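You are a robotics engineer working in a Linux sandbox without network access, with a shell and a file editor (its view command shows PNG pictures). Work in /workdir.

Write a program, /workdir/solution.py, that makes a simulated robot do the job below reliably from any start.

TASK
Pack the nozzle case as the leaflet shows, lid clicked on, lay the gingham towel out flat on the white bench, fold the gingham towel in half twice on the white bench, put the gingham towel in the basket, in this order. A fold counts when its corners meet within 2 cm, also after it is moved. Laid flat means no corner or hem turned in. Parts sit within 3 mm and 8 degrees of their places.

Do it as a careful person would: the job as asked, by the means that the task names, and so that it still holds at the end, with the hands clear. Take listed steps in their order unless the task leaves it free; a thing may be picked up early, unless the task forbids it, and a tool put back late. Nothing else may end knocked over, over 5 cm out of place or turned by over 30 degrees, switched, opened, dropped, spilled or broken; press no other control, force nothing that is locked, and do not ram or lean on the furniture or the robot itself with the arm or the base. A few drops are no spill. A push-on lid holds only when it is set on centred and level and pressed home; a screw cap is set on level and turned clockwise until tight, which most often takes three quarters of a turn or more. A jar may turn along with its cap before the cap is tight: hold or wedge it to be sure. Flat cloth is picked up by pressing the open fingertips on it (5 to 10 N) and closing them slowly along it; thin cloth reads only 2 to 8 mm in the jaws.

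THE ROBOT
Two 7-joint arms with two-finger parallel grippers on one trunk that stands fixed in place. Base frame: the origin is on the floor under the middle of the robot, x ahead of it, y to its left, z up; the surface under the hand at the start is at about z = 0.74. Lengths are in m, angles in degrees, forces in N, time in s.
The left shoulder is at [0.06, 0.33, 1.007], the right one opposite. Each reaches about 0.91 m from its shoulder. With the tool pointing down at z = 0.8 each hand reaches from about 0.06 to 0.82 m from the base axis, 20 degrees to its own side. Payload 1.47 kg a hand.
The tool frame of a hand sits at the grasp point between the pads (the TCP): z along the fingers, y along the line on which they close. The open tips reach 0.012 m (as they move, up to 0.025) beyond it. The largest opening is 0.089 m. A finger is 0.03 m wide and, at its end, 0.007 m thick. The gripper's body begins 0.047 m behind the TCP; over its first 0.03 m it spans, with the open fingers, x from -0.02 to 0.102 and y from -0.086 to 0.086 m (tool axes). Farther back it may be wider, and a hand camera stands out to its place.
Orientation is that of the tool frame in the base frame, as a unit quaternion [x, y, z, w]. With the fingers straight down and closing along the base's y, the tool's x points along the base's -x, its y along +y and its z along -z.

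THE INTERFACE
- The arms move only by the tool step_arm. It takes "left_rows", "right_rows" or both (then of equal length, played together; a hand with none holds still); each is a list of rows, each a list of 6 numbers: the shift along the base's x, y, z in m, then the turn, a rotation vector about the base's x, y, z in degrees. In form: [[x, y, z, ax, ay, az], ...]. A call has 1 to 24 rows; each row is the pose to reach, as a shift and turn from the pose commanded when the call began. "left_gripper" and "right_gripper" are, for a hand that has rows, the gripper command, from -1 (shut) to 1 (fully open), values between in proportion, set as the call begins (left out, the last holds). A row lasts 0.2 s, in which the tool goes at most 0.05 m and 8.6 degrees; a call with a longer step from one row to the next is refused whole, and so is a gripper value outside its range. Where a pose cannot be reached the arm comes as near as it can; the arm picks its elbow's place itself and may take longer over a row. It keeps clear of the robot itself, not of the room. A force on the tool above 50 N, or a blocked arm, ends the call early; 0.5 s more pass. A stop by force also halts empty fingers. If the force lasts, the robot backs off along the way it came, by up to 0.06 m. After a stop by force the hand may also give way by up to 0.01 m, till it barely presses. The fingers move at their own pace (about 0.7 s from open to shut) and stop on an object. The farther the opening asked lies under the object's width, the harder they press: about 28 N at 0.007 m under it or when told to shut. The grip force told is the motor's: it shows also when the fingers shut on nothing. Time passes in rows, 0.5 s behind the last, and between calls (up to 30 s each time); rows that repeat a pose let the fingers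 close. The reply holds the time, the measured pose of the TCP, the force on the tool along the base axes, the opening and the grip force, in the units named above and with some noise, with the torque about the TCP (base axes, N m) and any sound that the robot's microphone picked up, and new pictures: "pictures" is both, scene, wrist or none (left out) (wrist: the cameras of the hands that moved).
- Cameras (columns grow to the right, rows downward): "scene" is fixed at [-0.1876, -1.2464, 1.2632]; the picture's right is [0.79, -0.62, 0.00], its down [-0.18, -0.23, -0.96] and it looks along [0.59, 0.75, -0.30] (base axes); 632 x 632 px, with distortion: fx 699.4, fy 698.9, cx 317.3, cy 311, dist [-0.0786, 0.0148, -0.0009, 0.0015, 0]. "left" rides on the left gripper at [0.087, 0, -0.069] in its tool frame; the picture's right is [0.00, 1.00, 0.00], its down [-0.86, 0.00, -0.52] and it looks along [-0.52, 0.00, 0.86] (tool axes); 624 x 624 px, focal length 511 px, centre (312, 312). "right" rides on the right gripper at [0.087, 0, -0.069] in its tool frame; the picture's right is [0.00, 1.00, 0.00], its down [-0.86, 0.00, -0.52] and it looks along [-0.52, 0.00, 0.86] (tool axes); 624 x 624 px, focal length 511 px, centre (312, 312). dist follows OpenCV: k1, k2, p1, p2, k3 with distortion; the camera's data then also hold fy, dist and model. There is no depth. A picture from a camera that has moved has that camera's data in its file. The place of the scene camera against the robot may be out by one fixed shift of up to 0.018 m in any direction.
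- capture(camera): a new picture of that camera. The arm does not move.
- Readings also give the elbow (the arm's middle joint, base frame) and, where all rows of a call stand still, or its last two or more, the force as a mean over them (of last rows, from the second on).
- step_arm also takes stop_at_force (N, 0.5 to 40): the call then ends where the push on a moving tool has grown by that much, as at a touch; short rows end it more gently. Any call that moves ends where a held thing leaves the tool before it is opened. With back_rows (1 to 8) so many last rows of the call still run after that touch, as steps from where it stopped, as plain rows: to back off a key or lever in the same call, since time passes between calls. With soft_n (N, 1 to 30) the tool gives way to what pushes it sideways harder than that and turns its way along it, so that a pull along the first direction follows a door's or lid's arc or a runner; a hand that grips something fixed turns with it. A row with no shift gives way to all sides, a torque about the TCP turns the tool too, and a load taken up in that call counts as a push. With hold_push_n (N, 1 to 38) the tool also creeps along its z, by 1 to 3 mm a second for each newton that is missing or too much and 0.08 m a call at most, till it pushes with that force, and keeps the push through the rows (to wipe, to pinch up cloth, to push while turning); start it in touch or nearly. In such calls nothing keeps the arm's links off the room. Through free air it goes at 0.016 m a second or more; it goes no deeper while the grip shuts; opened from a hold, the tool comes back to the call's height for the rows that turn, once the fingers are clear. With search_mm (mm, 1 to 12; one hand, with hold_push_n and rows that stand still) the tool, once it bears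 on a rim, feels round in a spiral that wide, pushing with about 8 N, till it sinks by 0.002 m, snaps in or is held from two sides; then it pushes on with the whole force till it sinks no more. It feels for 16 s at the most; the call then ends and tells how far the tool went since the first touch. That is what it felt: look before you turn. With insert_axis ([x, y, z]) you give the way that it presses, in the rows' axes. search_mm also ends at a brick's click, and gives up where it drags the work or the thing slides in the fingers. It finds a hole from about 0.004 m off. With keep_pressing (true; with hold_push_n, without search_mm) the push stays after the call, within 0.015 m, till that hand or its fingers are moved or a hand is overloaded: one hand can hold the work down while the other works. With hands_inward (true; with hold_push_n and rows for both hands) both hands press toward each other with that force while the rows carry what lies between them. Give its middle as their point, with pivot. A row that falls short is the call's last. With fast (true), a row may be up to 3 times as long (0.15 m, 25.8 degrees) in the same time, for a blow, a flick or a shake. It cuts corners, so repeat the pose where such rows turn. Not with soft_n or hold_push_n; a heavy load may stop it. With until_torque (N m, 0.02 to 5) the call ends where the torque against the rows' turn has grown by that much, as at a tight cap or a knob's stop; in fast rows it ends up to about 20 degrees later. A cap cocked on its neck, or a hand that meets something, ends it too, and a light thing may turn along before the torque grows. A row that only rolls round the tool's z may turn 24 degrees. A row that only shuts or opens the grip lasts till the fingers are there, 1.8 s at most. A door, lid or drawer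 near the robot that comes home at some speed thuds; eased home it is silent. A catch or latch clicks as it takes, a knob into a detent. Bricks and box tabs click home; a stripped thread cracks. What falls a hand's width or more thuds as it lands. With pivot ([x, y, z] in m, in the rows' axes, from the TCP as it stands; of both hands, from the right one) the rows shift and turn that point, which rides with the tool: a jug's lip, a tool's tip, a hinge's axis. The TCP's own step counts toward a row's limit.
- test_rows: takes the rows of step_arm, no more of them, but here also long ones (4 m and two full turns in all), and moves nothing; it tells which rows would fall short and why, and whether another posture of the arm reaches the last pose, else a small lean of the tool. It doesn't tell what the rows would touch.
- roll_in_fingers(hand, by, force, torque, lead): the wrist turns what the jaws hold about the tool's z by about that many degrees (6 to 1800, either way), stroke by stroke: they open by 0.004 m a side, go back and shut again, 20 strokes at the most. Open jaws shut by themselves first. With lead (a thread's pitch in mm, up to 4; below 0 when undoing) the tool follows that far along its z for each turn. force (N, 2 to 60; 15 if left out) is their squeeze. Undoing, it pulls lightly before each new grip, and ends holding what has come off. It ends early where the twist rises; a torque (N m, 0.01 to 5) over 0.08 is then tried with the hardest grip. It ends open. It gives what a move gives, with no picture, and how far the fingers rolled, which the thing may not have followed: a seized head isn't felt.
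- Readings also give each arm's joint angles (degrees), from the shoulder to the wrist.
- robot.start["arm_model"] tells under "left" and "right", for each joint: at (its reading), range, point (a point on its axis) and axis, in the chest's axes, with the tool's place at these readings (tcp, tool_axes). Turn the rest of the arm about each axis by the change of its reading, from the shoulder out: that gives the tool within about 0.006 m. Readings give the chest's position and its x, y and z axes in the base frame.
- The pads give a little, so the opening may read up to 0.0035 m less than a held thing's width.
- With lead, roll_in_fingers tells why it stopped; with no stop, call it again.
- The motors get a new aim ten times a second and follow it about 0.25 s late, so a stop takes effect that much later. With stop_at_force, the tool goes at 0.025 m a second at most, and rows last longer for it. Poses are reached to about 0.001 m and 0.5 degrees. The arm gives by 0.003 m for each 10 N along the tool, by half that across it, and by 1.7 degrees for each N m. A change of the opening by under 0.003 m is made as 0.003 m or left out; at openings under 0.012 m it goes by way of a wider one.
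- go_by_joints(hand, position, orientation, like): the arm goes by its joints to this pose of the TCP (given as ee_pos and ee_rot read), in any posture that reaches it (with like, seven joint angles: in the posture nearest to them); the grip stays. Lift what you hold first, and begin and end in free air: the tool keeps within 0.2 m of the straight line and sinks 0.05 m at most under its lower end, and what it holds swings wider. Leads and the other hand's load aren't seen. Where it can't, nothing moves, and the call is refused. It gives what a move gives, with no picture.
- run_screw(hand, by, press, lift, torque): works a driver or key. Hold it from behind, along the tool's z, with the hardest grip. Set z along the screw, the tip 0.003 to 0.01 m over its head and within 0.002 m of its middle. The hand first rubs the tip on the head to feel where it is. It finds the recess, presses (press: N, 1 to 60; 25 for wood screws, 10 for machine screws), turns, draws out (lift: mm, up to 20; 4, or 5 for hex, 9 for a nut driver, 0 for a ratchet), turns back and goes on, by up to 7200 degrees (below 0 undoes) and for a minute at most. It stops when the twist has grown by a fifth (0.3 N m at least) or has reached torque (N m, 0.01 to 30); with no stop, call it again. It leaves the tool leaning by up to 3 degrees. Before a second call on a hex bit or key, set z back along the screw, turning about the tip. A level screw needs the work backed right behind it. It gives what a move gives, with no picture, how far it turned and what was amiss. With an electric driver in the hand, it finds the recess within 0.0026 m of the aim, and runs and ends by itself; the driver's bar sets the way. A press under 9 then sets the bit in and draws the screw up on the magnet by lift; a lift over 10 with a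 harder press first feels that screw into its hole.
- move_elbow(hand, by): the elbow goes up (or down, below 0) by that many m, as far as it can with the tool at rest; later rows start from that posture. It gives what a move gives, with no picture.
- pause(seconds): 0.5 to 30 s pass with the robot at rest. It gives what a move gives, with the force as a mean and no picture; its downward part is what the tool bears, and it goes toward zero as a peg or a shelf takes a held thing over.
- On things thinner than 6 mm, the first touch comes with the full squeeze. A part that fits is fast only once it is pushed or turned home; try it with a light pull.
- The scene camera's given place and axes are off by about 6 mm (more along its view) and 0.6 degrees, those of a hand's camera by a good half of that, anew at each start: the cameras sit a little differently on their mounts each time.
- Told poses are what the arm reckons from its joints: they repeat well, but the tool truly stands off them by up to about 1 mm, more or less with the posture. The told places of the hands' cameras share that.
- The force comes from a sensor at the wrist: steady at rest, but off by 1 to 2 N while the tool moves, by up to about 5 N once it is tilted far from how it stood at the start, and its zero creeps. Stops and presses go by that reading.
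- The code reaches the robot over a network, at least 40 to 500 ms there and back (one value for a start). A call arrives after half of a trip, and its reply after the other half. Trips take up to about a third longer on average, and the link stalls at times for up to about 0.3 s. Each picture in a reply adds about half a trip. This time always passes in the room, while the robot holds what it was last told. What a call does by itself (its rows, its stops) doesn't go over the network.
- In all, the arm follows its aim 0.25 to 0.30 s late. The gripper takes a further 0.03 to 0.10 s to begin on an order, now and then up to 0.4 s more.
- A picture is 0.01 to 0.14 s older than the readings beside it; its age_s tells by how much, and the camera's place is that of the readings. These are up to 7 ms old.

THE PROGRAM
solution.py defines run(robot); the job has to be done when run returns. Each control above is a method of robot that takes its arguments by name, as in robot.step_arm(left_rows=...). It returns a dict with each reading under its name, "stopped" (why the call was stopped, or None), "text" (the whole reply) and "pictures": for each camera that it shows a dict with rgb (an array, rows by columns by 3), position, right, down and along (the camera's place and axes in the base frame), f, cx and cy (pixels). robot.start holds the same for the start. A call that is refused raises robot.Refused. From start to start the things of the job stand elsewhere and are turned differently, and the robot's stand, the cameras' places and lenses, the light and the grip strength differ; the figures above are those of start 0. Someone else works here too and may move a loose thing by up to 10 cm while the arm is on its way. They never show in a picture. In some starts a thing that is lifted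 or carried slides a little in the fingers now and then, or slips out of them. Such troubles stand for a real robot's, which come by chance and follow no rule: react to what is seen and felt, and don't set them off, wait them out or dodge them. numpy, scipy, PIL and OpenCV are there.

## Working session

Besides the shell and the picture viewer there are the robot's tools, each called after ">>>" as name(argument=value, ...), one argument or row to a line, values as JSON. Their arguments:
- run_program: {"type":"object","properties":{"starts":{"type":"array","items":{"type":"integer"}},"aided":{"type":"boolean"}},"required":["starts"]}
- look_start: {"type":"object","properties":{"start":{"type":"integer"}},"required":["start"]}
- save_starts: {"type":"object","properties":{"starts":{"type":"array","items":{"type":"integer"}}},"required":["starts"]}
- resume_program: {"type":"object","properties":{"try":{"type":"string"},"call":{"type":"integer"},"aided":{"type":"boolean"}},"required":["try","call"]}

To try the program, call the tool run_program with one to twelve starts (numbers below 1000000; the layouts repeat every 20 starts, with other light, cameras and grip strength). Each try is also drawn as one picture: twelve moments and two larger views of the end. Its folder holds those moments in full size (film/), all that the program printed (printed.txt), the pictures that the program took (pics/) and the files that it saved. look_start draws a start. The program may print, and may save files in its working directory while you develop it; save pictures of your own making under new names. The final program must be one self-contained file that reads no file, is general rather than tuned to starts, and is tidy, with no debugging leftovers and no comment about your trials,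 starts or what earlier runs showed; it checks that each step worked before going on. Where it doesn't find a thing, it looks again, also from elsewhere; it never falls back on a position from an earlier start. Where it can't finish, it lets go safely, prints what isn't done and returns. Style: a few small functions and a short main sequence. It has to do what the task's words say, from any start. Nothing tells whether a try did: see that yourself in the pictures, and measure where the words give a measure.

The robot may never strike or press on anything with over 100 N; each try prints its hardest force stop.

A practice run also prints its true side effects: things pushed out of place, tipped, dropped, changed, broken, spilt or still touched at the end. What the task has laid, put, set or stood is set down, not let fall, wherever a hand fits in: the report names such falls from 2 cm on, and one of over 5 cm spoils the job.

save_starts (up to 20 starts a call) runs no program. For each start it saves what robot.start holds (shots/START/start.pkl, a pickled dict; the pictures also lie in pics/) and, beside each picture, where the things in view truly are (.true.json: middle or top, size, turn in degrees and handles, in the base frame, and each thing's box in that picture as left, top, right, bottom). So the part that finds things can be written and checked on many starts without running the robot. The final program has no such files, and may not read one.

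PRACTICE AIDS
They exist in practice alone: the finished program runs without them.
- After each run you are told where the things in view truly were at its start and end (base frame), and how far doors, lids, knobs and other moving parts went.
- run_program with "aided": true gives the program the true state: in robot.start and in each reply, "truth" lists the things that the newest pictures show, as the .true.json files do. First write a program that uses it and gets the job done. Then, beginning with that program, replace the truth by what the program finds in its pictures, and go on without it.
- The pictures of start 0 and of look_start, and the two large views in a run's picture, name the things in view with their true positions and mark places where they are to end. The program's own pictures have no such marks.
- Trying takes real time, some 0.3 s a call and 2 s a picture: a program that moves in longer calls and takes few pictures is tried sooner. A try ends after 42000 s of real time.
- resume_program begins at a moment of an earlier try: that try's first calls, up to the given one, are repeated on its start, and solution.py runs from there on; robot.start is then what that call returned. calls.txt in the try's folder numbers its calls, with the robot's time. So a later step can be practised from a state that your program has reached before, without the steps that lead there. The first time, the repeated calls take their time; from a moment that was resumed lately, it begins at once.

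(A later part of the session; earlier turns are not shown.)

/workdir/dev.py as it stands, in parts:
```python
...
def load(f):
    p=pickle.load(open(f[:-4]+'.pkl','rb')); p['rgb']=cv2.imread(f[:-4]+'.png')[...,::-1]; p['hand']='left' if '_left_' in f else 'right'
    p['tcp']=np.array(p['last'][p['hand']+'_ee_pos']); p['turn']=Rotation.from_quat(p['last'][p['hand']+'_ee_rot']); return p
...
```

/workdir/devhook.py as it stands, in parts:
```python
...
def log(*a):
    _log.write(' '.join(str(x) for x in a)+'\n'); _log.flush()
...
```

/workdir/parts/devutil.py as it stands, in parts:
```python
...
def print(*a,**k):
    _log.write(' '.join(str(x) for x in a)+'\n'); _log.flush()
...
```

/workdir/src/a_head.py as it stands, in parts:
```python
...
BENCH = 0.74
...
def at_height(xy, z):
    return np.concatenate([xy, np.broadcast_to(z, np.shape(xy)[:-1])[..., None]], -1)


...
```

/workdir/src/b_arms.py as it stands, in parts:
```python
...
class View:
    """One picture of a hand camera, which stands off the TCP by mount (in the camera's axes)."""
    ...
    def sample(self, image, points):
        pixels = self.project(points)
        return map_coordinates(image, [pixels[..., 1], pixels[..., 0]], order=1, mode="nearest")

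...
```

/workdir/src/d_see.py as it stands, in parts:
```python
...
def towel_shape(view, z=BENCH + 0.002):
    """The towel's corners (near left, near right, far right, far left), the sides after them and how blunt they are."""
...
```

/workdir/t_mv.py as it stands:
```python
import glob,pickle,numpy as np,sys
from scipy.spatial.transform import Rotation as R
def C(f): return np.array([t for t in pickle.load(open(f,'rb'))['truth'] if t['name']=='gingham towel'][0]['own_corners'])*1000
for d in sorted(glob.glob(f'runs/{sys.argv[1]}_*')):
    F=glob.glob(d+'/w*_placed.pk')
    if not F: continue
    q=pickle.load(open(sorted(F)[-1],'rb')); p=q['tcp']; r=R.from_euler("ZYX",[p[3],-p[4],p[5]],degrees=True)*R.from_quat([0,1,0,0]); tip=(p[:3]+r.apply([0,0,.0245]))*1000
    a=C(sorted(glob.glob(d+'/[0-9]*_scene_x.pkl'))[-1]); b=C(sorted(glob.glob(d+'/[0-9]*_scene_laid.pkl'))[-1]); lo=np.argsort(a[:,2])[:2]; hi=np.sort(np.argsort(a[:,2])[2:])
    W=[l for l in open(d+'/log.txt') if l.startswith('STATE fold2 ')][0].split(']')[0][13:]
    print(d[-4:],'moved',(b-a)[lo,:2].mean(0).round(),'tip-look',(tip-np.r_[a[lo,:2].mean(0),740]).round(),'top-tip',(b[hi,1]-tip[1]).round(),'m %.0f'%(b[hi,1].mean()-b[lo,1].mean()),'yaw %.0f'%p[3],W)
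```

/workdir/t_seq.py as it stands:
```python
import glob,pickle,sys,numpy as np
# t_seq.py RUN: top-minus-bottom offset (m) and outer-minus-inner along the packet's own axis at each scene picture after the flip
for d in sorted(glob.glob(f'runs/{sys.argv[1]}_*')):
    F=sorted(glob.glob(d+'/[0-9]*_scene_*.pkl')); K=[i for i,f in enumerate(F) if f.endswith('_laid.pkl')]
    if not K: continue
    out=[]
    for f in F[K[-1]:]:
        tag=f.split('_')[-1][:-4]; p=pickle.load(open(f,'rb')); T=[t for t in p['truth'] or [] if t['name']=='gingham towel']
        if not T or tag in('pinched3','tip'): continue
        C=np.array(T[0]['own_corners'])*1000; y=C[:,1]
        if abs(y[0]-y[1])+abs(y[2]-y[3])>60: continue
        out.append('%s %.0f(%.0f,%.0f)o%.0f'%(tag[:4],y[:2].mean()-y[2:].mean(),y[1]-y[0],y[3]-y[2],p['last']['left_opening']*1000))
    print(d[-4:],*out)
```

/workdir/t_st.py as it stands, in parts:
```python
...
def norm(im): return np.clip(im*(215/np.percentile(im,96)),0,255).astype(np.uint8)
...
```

View /workdir/v/a.png

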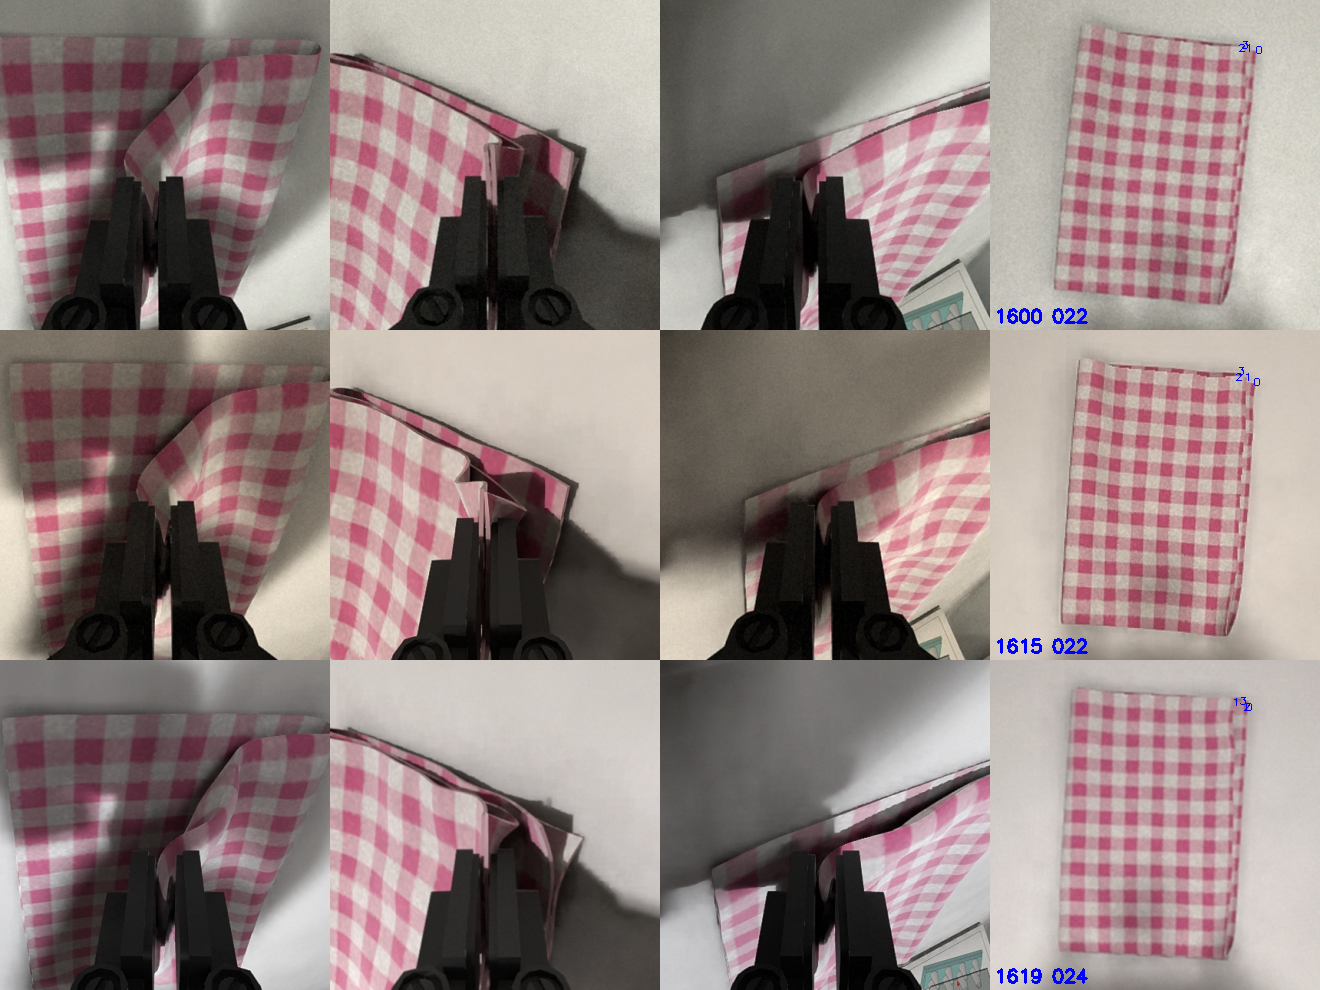

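```bash
cd /workdir && cat > t_cor.py <<'E'
import glob,pickle,numpy as np,sys,re
from scipy.spatial.transform import Rotation as R
def C(f): return np.array([t for t in pickle.load(open(f,'rb'))['truth'] if t['name']=='gingham towel'][0]['own_corners'])*1000
rows=[]
for run in sys.argv[1:]:
  for d in sorted(glob.glob(f'runs/{run}_*')):
    F=glob.glob(d+'/w*_placed.pk')
    if not F: continue
    q=pickle.load(open(sorted(F)[-1],'rb')); p=q['tcp']; r=R.from_euler("ZYX",[p[3],-p[4],p[5]],degrees=True)*R.from_quat([0,1,0,0]); tip=(p[:3]+r.apply([0,0,.0245]))*1000
    a=C(sorted(glob.glob(d+'/[0-9]*_scene_x.pkl'))[-1]); b=C(sorted(glob.glob(d+'/[0-9]*_scene_laid.pkl'))[-1]); lo=np.sort(np.argsort(a[:,2])[:2]); hi=np.sort(np.argsort(a[:,2])[2:])
    s=[l for l in open(d+'/log.txt') if l.startswith('TELL seen')][-1]; sh=re.findall(r'\((-?\d+),(-?\d+)\|',s)[-2:]; sh=np.array(sh,float)
    if hi[0]!=0: continue
    rows.append([int(d[-4:]),*(b[hi,1]-tip[1]),*sh[0],*sh[1],(b-a)[lo,1].mean()])
A=np.array(rows); A=A[np.argsort(A[:,6])]
np.set_printoptions(suppress=True,precision=0); print('start c0-tip c1-tip nearx neary farx fary moved'); print(A)
y=A[:,1:3].mean(1)
for cols in ([6],[5,6],[4,6],[4,5,6]):
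    X=np.c_[np.ones(len(A)),A[:,cols]]; k=np.linalg.lstsq(X,y,rcond=None)[0]; print(cols,np.array2string(k,precision=2),'std %.1f -> %.1f'%(y.std(),(y-X@k).std()),(y-X@k).round())
E
python3 t_cor.py 087 090
```

```text
start c0-tip c1-tip nearx neary farx fary moved
[[1518.  -16.  -13.  -20.   10.  -12.  -14.   -4.]
 [1511.  -26.  -19.   -9.    6.  -16.   -9.   -5.]
 [1601.  -23.  -12.  -14.    6.  -21.   -9.   -2.]
 [1512.  -21.  -13.  -13.    6.  -13.   -8.   -8.]
 [1504.  -12.   -2.   -9.    2.  -14.   -7.   -4.]
 [1516.  -23.  -11.  -12.    4.  -15.   -7.  -10.]
 [1517.  -23.  -14.   -7.    8.  -11.   -5.   -6.]
 [1610.  -21.  -12.   -4.    8.   -6.   -3.   -4.]
 [1619.  -26.  -14.   -1.   10.   -7.   -2.   -4.]
 [1510.  -28.  -20.   -6.    9.   -6.   -1.   -4.]
 [1600.  -36.  -27.   -1.   11.   -4.    0.   -7.]
 [1604.  -32.  -12.   -7.   11.  -10.    1.   -2.]
 [1502.  -28.  -15.    3.    9.   -4.    2.   -4.]
 [1506.  -32.  -17.  -10.   19.   -6.    2.   -4.]
 [1615.  -32.  -24.   -3.   12.   -6.    3.   -2.]
 [1603.  -32.  -25.    4.   12.   -2.    4.   -6.]
 [1613.  -34.  -22.   11.    9.    4.    5.   -2.]
 [1607.  -27.  -17.   -1.   12.    1.    5.   -4.]
 [1602.  -26.  -23.    5.   15.    5.   10.   -2.]]
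[6] [-22.53  -0.64] std 5.7 -> 4.2 [-1. -5. -1.  0. 11.  1.  1.  4.  2. -2. -9.  1.  2. -0. -4. -4. -2.  3.
  5.]
[5, 6] [-22.92  -0.07  -0.57] std 5.7 -> 4.2 [-1. -6. -2.  0. 11.  1.  1.  4.  2. -2. -9.  1.  2. -0. -4. -4. -2.  3.
  5.]
[4, 6] [-17.62  -0.48  -0.44] std 5.7 -> 4.0 [ 1. -6. -1. -0.  9. -1.  1.  3.  2. -3. -9.  1.  1.  4. -4. -4. -4.  3.
  5.]
[4, 5, 6] [-17.7   -0.48  -0.01  -0.43] std 5.7 -> 4.0 [ 1. -6. -1. -0.  9. -1.  1.  3.  2. -3. -9.  1.  1.  4. -4. -4. -4.  3.
  5.]
```

```bash
cd /workdir && cat > t_f1.py <<'E'
import glob,pickle,sys,numpy as np
# t_f1.py RUN starts: corners through fold 1, relative to the middle between the hands
for d in sorted(glob.glob(f'runs/{sys.argv[1]}_*')):
    if d[-2:] not in sys.argv[2:]: continue
    F=sorted(glob.glob(d+'/[0-9]*.pkl')); k=[i for i,f in enumerate(F) if f.endswith('pinched1.pkl')][0]
    for f in F[k-1:k+5]:
        p=pickle.load(open(f,'rb')); T=[t for t in p['truth'] or [] if t['name']=='gingham towel']
        if not T: continue
        l=p['last']; L,R=np.array(l['left_ee_pos'])*1000,np.array(l['right_ee_pos'])*1000; C=np.array(T[0]['own_corners'])*1000
        o=C.mean(0) if 'overview' in f or 'once' in f else (L+R)/2
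        print(d[-4:],f.split('_')[-1][:-4].ljust(9),'x',(C-o)[:,0].round(),'y',(C-o)[:,1].round(),'z',C[:,2]-740,'' if 'overview' in f else 'L-R %s o %.1f %.1f'%((L-R).round(),l['left_opening']*1000,l['right_opening']*1000))
E
python3 t_f1.py 090 06 14 01 15 | sed 's/\.\( \|]\)/\1/g'
```

```text
1601 overview  x [-144 -166  148  164] y [ 245 -224 -247  227] z [1 1 1 3] 
1601 pinched1  x [-146 -164  151  165] y [ 228 -208 -229  211] z [1 1 1 4] L-R [-258   15    0] o 2.7 2.5
1601 hang1     x [22 20  4 33] y [ 153  154 -155 -155] z [28 28 25 32] L-R [  3 258   1] o 2.5 2.5
1601 laid1     x [246 237 238 239] y [ 153  155 -162 -158] z [9 9 2 6] L-R [  6 259  -0] o 2.5 2.5
1601 overview  x [ 6 -3 -2 -0] y [ 156  158 -159 -155] z [9 9 2 6] 
1601 once      x [ 6 -3 -2 -0] y [ 156  158 -159 -155] z [9 9 2 6] L-R [ 81 610  30] o 88.7 88.7
1606 overview  x [-155 -159  155  158] y [ 242 -234 -240  234] z [1 1 1 2] 
1606 pinched1  x [-153 -160  155  160] y [ 224 -218 -226  215] z [1 1 1 2] L-R [260  -4   1] o 2.4 2.4
1606 hang1     x [-2 33 32  5] y [-147 -145  165  154] z [24 33 37 25] L-R [ -2 258  -0] o 2.4 2.4
1606 laid1     x [242 244 238 237] y [-155 -147  168  160] z [1 6 7 1] L-R [ -3 260   0] o 2.4 2.4
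1606 overview  x [ 2  4 -2 -4] y [-162 -154  162  154] z [1 6 7 1] 
1606 once      x [ 2  4 -2 -4] y [-162 -154  162  154] z [1 6 7 1] L-R [ 51 610  30] o 88.8 88.8
1614 overview  x [-153 -159  155  158] y [ 241 -230 -242  232] z [1 1 1 6] 
1614 pinched1  x [-152 -159  157  162] y [ 226 -212 -225  215] z [1 1 1 7] L-R [263  -5   1] o 2.7 2.5
1614 hang1     x [37 47 42 21] y [-152 -148  164  156] z [21 36 33 22] L-R [ -3 261   1] o 2.7 2.5
1614 laid1     x [241 241 239 239] y [-159 -148  166  157] z [ 2  2 10  1] L-R [ -3 263  -0] o 2.7 2.5
1614 overview  x [ 1  1 -1 -1] y [-163 -152  162  153] z [ 1  2 10  1] 
1614 once      x [ 1  1 -1 -1] y [-163 -152  162  153] z [ 1  2 10  1] L-R [ 79 610  30] o 88.5 88.7
1615 overview  x [-152 -158  153  157] y [ 242 -233 -240  231] z [1 1 5 4] 
1615 pinched1  x [-156 -154  158  157] y [ 222 -218 -221  217] z [1 1 5 6] L-R [-259    4    0] o 2.3 2.3
1615 hang1     x [18 15  7 27] y [ 154  153 -156 -156] z [30 24 25 34] L-R [  4 259   0] o 2.3 2.3
1615 laid1     x [246 241 234 238] y [ 154  154 -159 -158] z [ 3  1  1 12] L-R [  6 260   0] o 2.3 2.3
1615 overview  x [ 6  1 -6 -2] y [ 156  156 -157 -156] z [ 3  1  1 12] 
1615 once      x [ 6  1 -6 -2] y [ 156  156 -157 -156] z [ 3  1  1 12] L-R [ 44 610  31] o 88.9 88.9
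```

```bash
cd /workdir
cat > t_pat.py <<'E'
import cv2,glob,numpy as np,pickle,sys,re
exec(''.join(open(f'/workdir/src/{n}.py').read() for n in ('a_head','b_arms','d_see')))
for d in sorted(glob.glob('runs/090_*'))[:6]+glob.glob('runs/090_*1614'):
    F=sorted(glob.glob(d+'/[0-9]*.pkl')); k=[i for i,f in enumerate(F) if f.endswith('pinched1.pkl')][0]; f=F[k-1]
    p=pickle.load(open(f,'rb')); p['rgb']=cv2.imread(f[:-4]+'.png')[...,::-1]; v=View(p,np.array(p['last']['left_ee_pos']),p['mount'][0])
    s=towel_shape(v); C=s.corners; T=np.array([t for t in p['truth'] if t['name']=='gingham towel'][0]['own_corners'])[:,:2]
    u,w=np.meshgrid(np.linspace(0,1,313),np.linspace(0,1,474),indexing='ij')
    P=((1-u)*(1-w))[...,None]*C[0]+((1-u)*w)[...,None]*C[1]+(u*w)[...,None]*C[2]+(u*(1-w))[...,None]*C[3]
    g=v.sample(np.log(v.rgb[...,0]+10)-np.log(v.rgb[...,1]+10),at_height(P,BENCH+.002)); out=[]
    for prof,n in ((g[:,100:370].mean(1),312),(g[60:250].mean(0),473)):
        x=np.arange(len(prof)); per=np.arange(20,34,.05); pr=(prof-prof[10:-10].mean())*(x>10)*(x<n-10)
        A=np.exp(-2j*np.pi*(x[None]-n/2)/per[:,None])@pr; b=np.abs(A).argmax(); c=-np.angle(A[b])/2/np.pi*per[b]
        out.append('period %.2f n %.2f red at middle%+.1f'%(per[b],n/per[b],c))
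    print(d[-4:],*out,np.linalg.norm(T-C,axis=1).max().round(3))
cv2.imwrite('v/a.png',np.uint8(np.clip(g*300,0,255)))
E
python3 t_pat.py
```

```text
1600 period 24.00 n 13.00 red at middle+8.4 period 23.75 n 19.92 red at middle+6.8 0.005
1601 period 24.05 n 12.97 red at middle+8.0 period 23.80 n 19.87 red at middle+7.7 0.005
1602 period 24.00 n 13.00 red at middle+8.5 period 23.70 n 19.96 red at middle+6.5 0.005
1603 period 23.75 n 13.14 red at middle+5.7 period 23.95 n 19.75 red at middle+5.4 0.007
1604 period 23.90 n 13.05 red at middle+8.5 period 23.70 n 19.96 red at middle+6.0 0.003
1606 period 23.95 n 13.03 red at middle+6.5 period 23.70 n 19.96 red at middle+7.2 0.008
1614 period 23.90 n 13.05 red at middle+7.4 period 23.75 n 19.92 red at middle+7.5 0.009
```

```bash
cd /workdir && ls && wc -l src/*.py && cat src/a_head.py src/b_arms.py
```

```text
build.py
callof.py
crop.py
dev.py
devhook.py
exp1.py
exp2.py
exp3.py
exp6.py
exp7.py
exp9.py
f2var.py
f3var.py
f3var_drape.py
f3var_flip.py
f3var_pinch.py
f3var_tent.py
f3var_trials.py
final_050.py
final_060.py
flipdev.py
layouts.pkl
m_c3.py
m_c4.py
m_c5.py
m_cl.py
m_cloth.py
m_cloth2.py
m_d1.py
m_d2.py
m_d3.py
m_dry.py
m_dry2.py
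m_ear.py
m_elb.py
m_f2.py
m_f3.py
m_full.py
m_hooks.py
m_l1.py
m_log.py
m_noz.py
m_p2.py
m_p3.py
m_p4.py
m_r1.py
m_r2.py
m_r3.py
m_r4.py
m_r5.py
mont.py
parts
pics
q.py
q2.py
q3.py
queue.json
runs
shots
solution.py
src
src_bak_015
src_bak_016
src_bak_017
src_bak_019
src_bak_024
src_bak_025
src_bak_026
src_bak_050
src_bak_060
src_bak_087
start0
sum4.py
sumcloth.py
sumf2.py
sumfold.py
sumlog.py
sumnoz.py
sump.py
sumst.py
sumt.py
t_cal.py
t_cal2.py
t_case.py
t_cor.py
t_dep.py
t_ear.py
t_ear2.py
t_elb.py
t_elb2.py
t_f1.py
t_f2.py
t_fake.py
t_h.py
t_held0.py
t_held1.py
t_held2.py
t_lid.py
t_mq.py
t_mv.py
t_noz0.py
t_noz1.py
t_noz2.py
t_noz3.py
t_off.py
t_ov.py
t_over.py
t_p1.py
t_p2.py
t_pat.py
t_pin.py
t_pk.py
t_place.py
t_plan.py
t_r.py
t_r2.py
t_r2s.py
t_r3.py
t_r4.py
t_see.py
t_see2.py
t_see3.py
t_see4.py
t_see5.py
t_see6.py
t_seq.py
t_st.py
t_tip.py
t_w.py
t_w2.py
t_wb.sh
t_ws.py
t_x.py
t_zoom.py
v
   91 src/a_head.py
  138 src/b_arms.py
  283 src/c_case.py
  123 src/d_see.py
  508 src/e_towel.py
   28 src/z_main.py
 1171 total
"""Packs the nozzle case, then spreads the gingham towel, folds it twice and lays it in the basket."""
from collections import namedtuple
from contextlib import suppress
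from itertools import product

import cv2
import numpy as np
from scipy.ndimage import map_coordinates
from scipy.spatial.transform import Rotation

BENCH = 0.74
WIDE = 0.089
BOTH, LEFT, RIGHT = ("left", "right"), ("left",), ("right",)
SHOULDER = {"left": np.array([0.06, 0.33, 1.007]), "right": np.array([0.06, -0.33, 1.007])}
MOUNT = np.array([0.0, -0.0388, -0.104])


class Setback(Exception):
    """A step did not go as planned; the caller looks again and tries anew."""


# ---------------------------------------------------------------- geometry

def unit(angle):
    return np.stack([np.cos(np.radians(angle)), np.sin(np.radians(angle))], -1)


def heading(v):
    return np.degrees(np.arctan2(v[1], v[0]))


def wrap(angle, about=0.0, period=360.0):
    return about + (angle - about + period / 2) % period - period / 2


def at_height(xy, z):
    return np.concatenate([xy, np.broadcast_to(z, np.shape(xy)[:-1])[..., None]], -1)


def pose(xy, z, yaw=180.0, pitch=0.0):
    """Tool pose; the camera faces towards yaw, and a pitch of -31 makes it look straight down."""
    return np.array([xy[0], xy[1], z, yaw, pitch, 0.0])


def rotation(p):
    return Rotation.from_euler("ZYX", [p[3], -p[4], p[5]], degrees=True) * Rotation.from_quat([0, 1, 0, 0])


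def strain(hand, p, elbow_limit=1.0):
    """1 where a pose is too far out, -1 where it folds the arm up or puts its elbow too far left, else 0."""
    along = rotation(p).apply([0, 0, 1])
    wrist = p[:3] - 0.247 * along - SHOULDER[hand]
    if np.hypot(wrist @ along, np.linalg.norm(np.cross(wrist, along)) - 0.076) > (0.64 if p[2] < 0.8 else 0.63):
        return 1
    out = np.linalg.norm(wrist[:2])
    span = np.hypot(out - 0.076, wrist[2])
    upper_arm = np.arctan2(wrist[2], out - 0.076) + np.arccos(np.clip((span - 0.035 / span) / 0.594, -1, 1))
    elbow = SHOULDER[hand][1] + 0.297 * np.cos(upper_arm) * wrist[1] / out
    return -int(p[2] > 0.9 and out < 0.26 or 0.82 < p[2] < 1.15 and elbow > elbow_limit)


def leaned(hand, p, elbow_limit=1.0):
    """The pose with the tool leaned as far as the arm needs to reach it."""
    way, out = strain(hand, p, elbow_limit), heading(p[:2] - SHOULDER[hand][:2])
    for lean in range(0, 50, 2):
        q = p + np.r_[0, 0, 0, 0, way * lean * unit(out - p[3])]
        if strain(hand, q, elbow_limit) * way <= 0:
            break
    return q


def overhead(hand, xy, z):
    """The pose in which the hand's camera looks at a point of the bench from this height, straight down if it can."""
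    for slant in range(0, 32, 3):
        p = pose(np.add(xy, [(z - BENCH) * np.tan(np.radians(slant)), 0]), z, 180, slant - 31)
        p[:3] -= rotation(p).apply([0.087, 0, -0.069])
        if strain(hand, p) >= 0:
            break
    return p


def search(score, guess, span, steps=7, rounds=5):
    """Coarse-to-fine grid search; returns the best parameters and their score."""
    grid = np.array(list(product(np.linspace(-1, 1, steps), repeat=len(guess))))
    for level in range(rounds):
        tries = guess + grid * span * (2.5 / steps) ** level
        scores = score(tries)
        guess = tries[np.argmax(scores)]
    return guess, scores.max()


# ---------------------------------------------------------------- cameras and arms

class View:
    """One picture of a hand camera, which stands off the TCP by mount (in the camera's axes)."""

    def __init__(self, picture, tcp, mount):
        self.rgb = picture["rgb"].astype(np.float32)
        self.grey = self.rgb.mean(2)
        self.axes = np.array([picture["right"], picture["down"], picture["along"]])
        self.position = tcp + mount @ self.axes
        self.f, self.centre = picture["f"], np.array([picture["cx"], picture["cy"]]) - 0.5

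    def project(self, points):
        local = (points - self.position) @ self.axes.T
        return self.f * local[..., :2] / np.maximum(local[..., 2:], 1e-3) + self.centre

    def sees(self, points, margin=0):
        return np.all(np.abs(self.project(points) - self.centre) < self.centre - margin, -1)

    def sample(self, image, points):
        pixels = self.project(points)
        return map_coordinates(image, [pixels[..., 1], pixels[..., 0]], order=1, mode="nearest")

    def on_plane(self, pixels, z):
        rays = at_height((pixels - self.centre) / self.f, 1.0) @ self.axes
        return self.position[:2] + rays[..., :2] * (z - self.position[2]) / np.minimum(rays[..., 2:], -1e-3)


def fit_mount(picture, tcp, turn):
    """Where the hand's camera really sits, from the outline of the wide open fingers."""
    view, along = View(picture, tcp, MOUNT), np.linspace(0.15, 0.9, 12)[:, None]
    edge = np.array([-0.015, 0.045, 0.012]) + np.vstack([along * [0.03, 0, 0], along * [0, 0, -0.012]])
    edge = np.vstack([edge, edge * [1, -1, 1]])
    outward = np.tile(np.repeat([[0, 0, 1.0], [-1, 0, 0]], 12, 0), (2, 1))
    points = np.array([tcp + turn.apply(edge + outward * d / 1000) for d in (0.4, 1.2, 4, -0.4, -1.2, -4)])
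    dark = np.median(view.sample(view.grey, tcp + turn.apply(edge * [0.3, 1, 0])))
    light = np.clip((view.grey - dark) / (dark + 30), 0.2, 1.2)

    def score(mounts):
        values = view.sample(light, points - ((mounts - MOUNT) @ view.axes)[:, None, None])
        return (values[:, :3] - values[:, 3:]).mean((1, 2))
    return search(score, MOUNT, np.array([0.008, 0.008, 0.014]), steps=9)


class Arms:
    """Absolute poses and calibrated pictures on top of the robot's relative rows."""

    def __init__(self, robot):
        self.robot, self.last = robot, robot.start
        self.yaw = {"left": 180 + self.last["left_joint angles"][6], "right": 180 - self.last["right_joint angles"][6]}
        self.mount = {hand: (MOUNT, 0.0) for hand in BOTH}
        self.elbow_limit = 0.385
        for hand in BOTH:
            if hand in self.last["pictures"]:
                self.view(hand)

    def at(self, hand):
        turn = Rotation.from_quat(self.last[hand + "_ee_rot"]) * Rotation.from_quat([0, 1, 0, 0]).inv()
        yaw, pitch, roll = turn.as_euler("ZYX", degrees=True)
        return np.r_[self.last[hand + "_ee_pos"], wrap(yaw, self.yaw[hand]), -pitch, roll]

    def opening(self, hand):
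        return self.last[hand + "_opening"]

    def view(self, hand):
        picture, here = self.last["pictures"][hand], self.at(hand)
        if self.opening(hand) > WIDE - 0.001 and self.mount[hand][1] < 0.9:
            self.mount[hand] = max(self.mount[hand], fit_mount(picture, here[:3], rotation(here)), key=lambda m: m[1])
        return View(picture, here[:3], self.mount[hand][0])

    def look(self, hand):
        self.hold([hand], pictures="wrist")
        return self.view(hand)

    def play(self, rows, width=None, **options):
        """Plays equally long lists of poses; tells whether a touch that was asked for ended them."""
        call = dict(options)
        for hand, poses in rows.items():
            here = self.at(hand)
            call[hand + "_rows"] = [
                np.r_[p[:3] - here[:3], (rotation(p) * rotation(here).inv()).as_rotvec(degrees=True)].tolist()
                for p in poses]
            if width is not None:
                call[hand + "_gripper"] = float(np.clip(2 * width / WIDE - 1, -1, 1))
        self.last = self.robot.step_arm(**call)
        self.yaw.update({hand: self.at(hand)[3] for hand in rows})
        stop = self.last["stopped"]
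        if stop and "stop_at_force" in options and "changed by" in stop:
            return True
        if stop and not ("hold_push_n" in options and "held thing" in stop):
            raise Setback(stop)
        off = max(np.linalg.norm(self.at(hand)[:3] - poses[-1][:3]) for hand, poses in rows.items())
        if off > 0.015 and "hold_push_n" not in options:
            raise Setback("a pose was out of reach")
        return False

    def raise_elbow(self):
        """Brings the left elbow back over its arm, where it is clear of the wall."""
        if abs(self.last["left_joint angles"][2]) > 20:
            self.last = self.robot.move_elbow(hand="left", by=0.2)

    def unwind(self, hand):
        """Takes the twist out of an upper arm that has wound itself up; for a hand in free air at a yaw of 180."""
        joints, here = self.last[hand + "_joint angles"], self.at(hand)
        if abs(joints[2]) > 40:
            swing = float(wrap(joints[0] + joints[2]))
            with suppress(self.robot.Refused):
                self.last = self.robot.go_by_joints(hand=hand, position=here[:3].tolist(),
                                                    orientation=rotation(here).as_quat().tolist(),
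                                                    like=[swing, -15, 0, joints[3], 0, joints[5], swing])

    def move(self, paths, step=0.048, rest=0, **options):
        """Moves one or both hands in straight lines through a pose or a list of poses, minding the left elbow."""
        ways = {hand: [self.at(hand)] + [leaned(hand, p, self.elbow_limit) for p in np.atleast_2d(path)]
                for hand, path in paths.items()}
        rows = {hand: [] for hand in ways}
        for leg in range(1, len(next(iter(ways.values())))):
            spans = [way[leg] - way[leg - 1] for way in ways.values()]
            count = max(max(np.linalg.norm(s[:3]) / step, np.linalg.norm(s[3:]) / 7.0) for s in spans)
            for hand, way in ways.items():
                rows[hand] += list(np.linspace(way[leg - 1], way[leg], max(int(np.ceil(count)), 1) + 1)[1:])
        rows = {hand: poses + poses[-1:] * rest for hand, poses in rows.items()}
        near_wall = "left" in rows and self.elbow_limit < 0.5 and self.opening("left") > 0.03 and step > 0.04
        part = 5 if near_wall else 24
        for first in range(0, len(next(iter(rows.values()))), part):
            if "left" in rows and self.last["left_elbow"][1] > 0.385:
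                self.raise_elbow()
            if self.play({hand: poses[first:first + part] for hand, poses in rows.items()}, **options):
                return True
        return False

    def rise(self, hands, by, **options):
        return self.move({hand: self.at(hand) + [0, 0, by, 0, 0, 0] for hand in hands}, **options)

    def hold(self, hands, rows=1, **options):
        return self.play({hand: [self.at(hand)] * rows for hand in hands}, **options)
```

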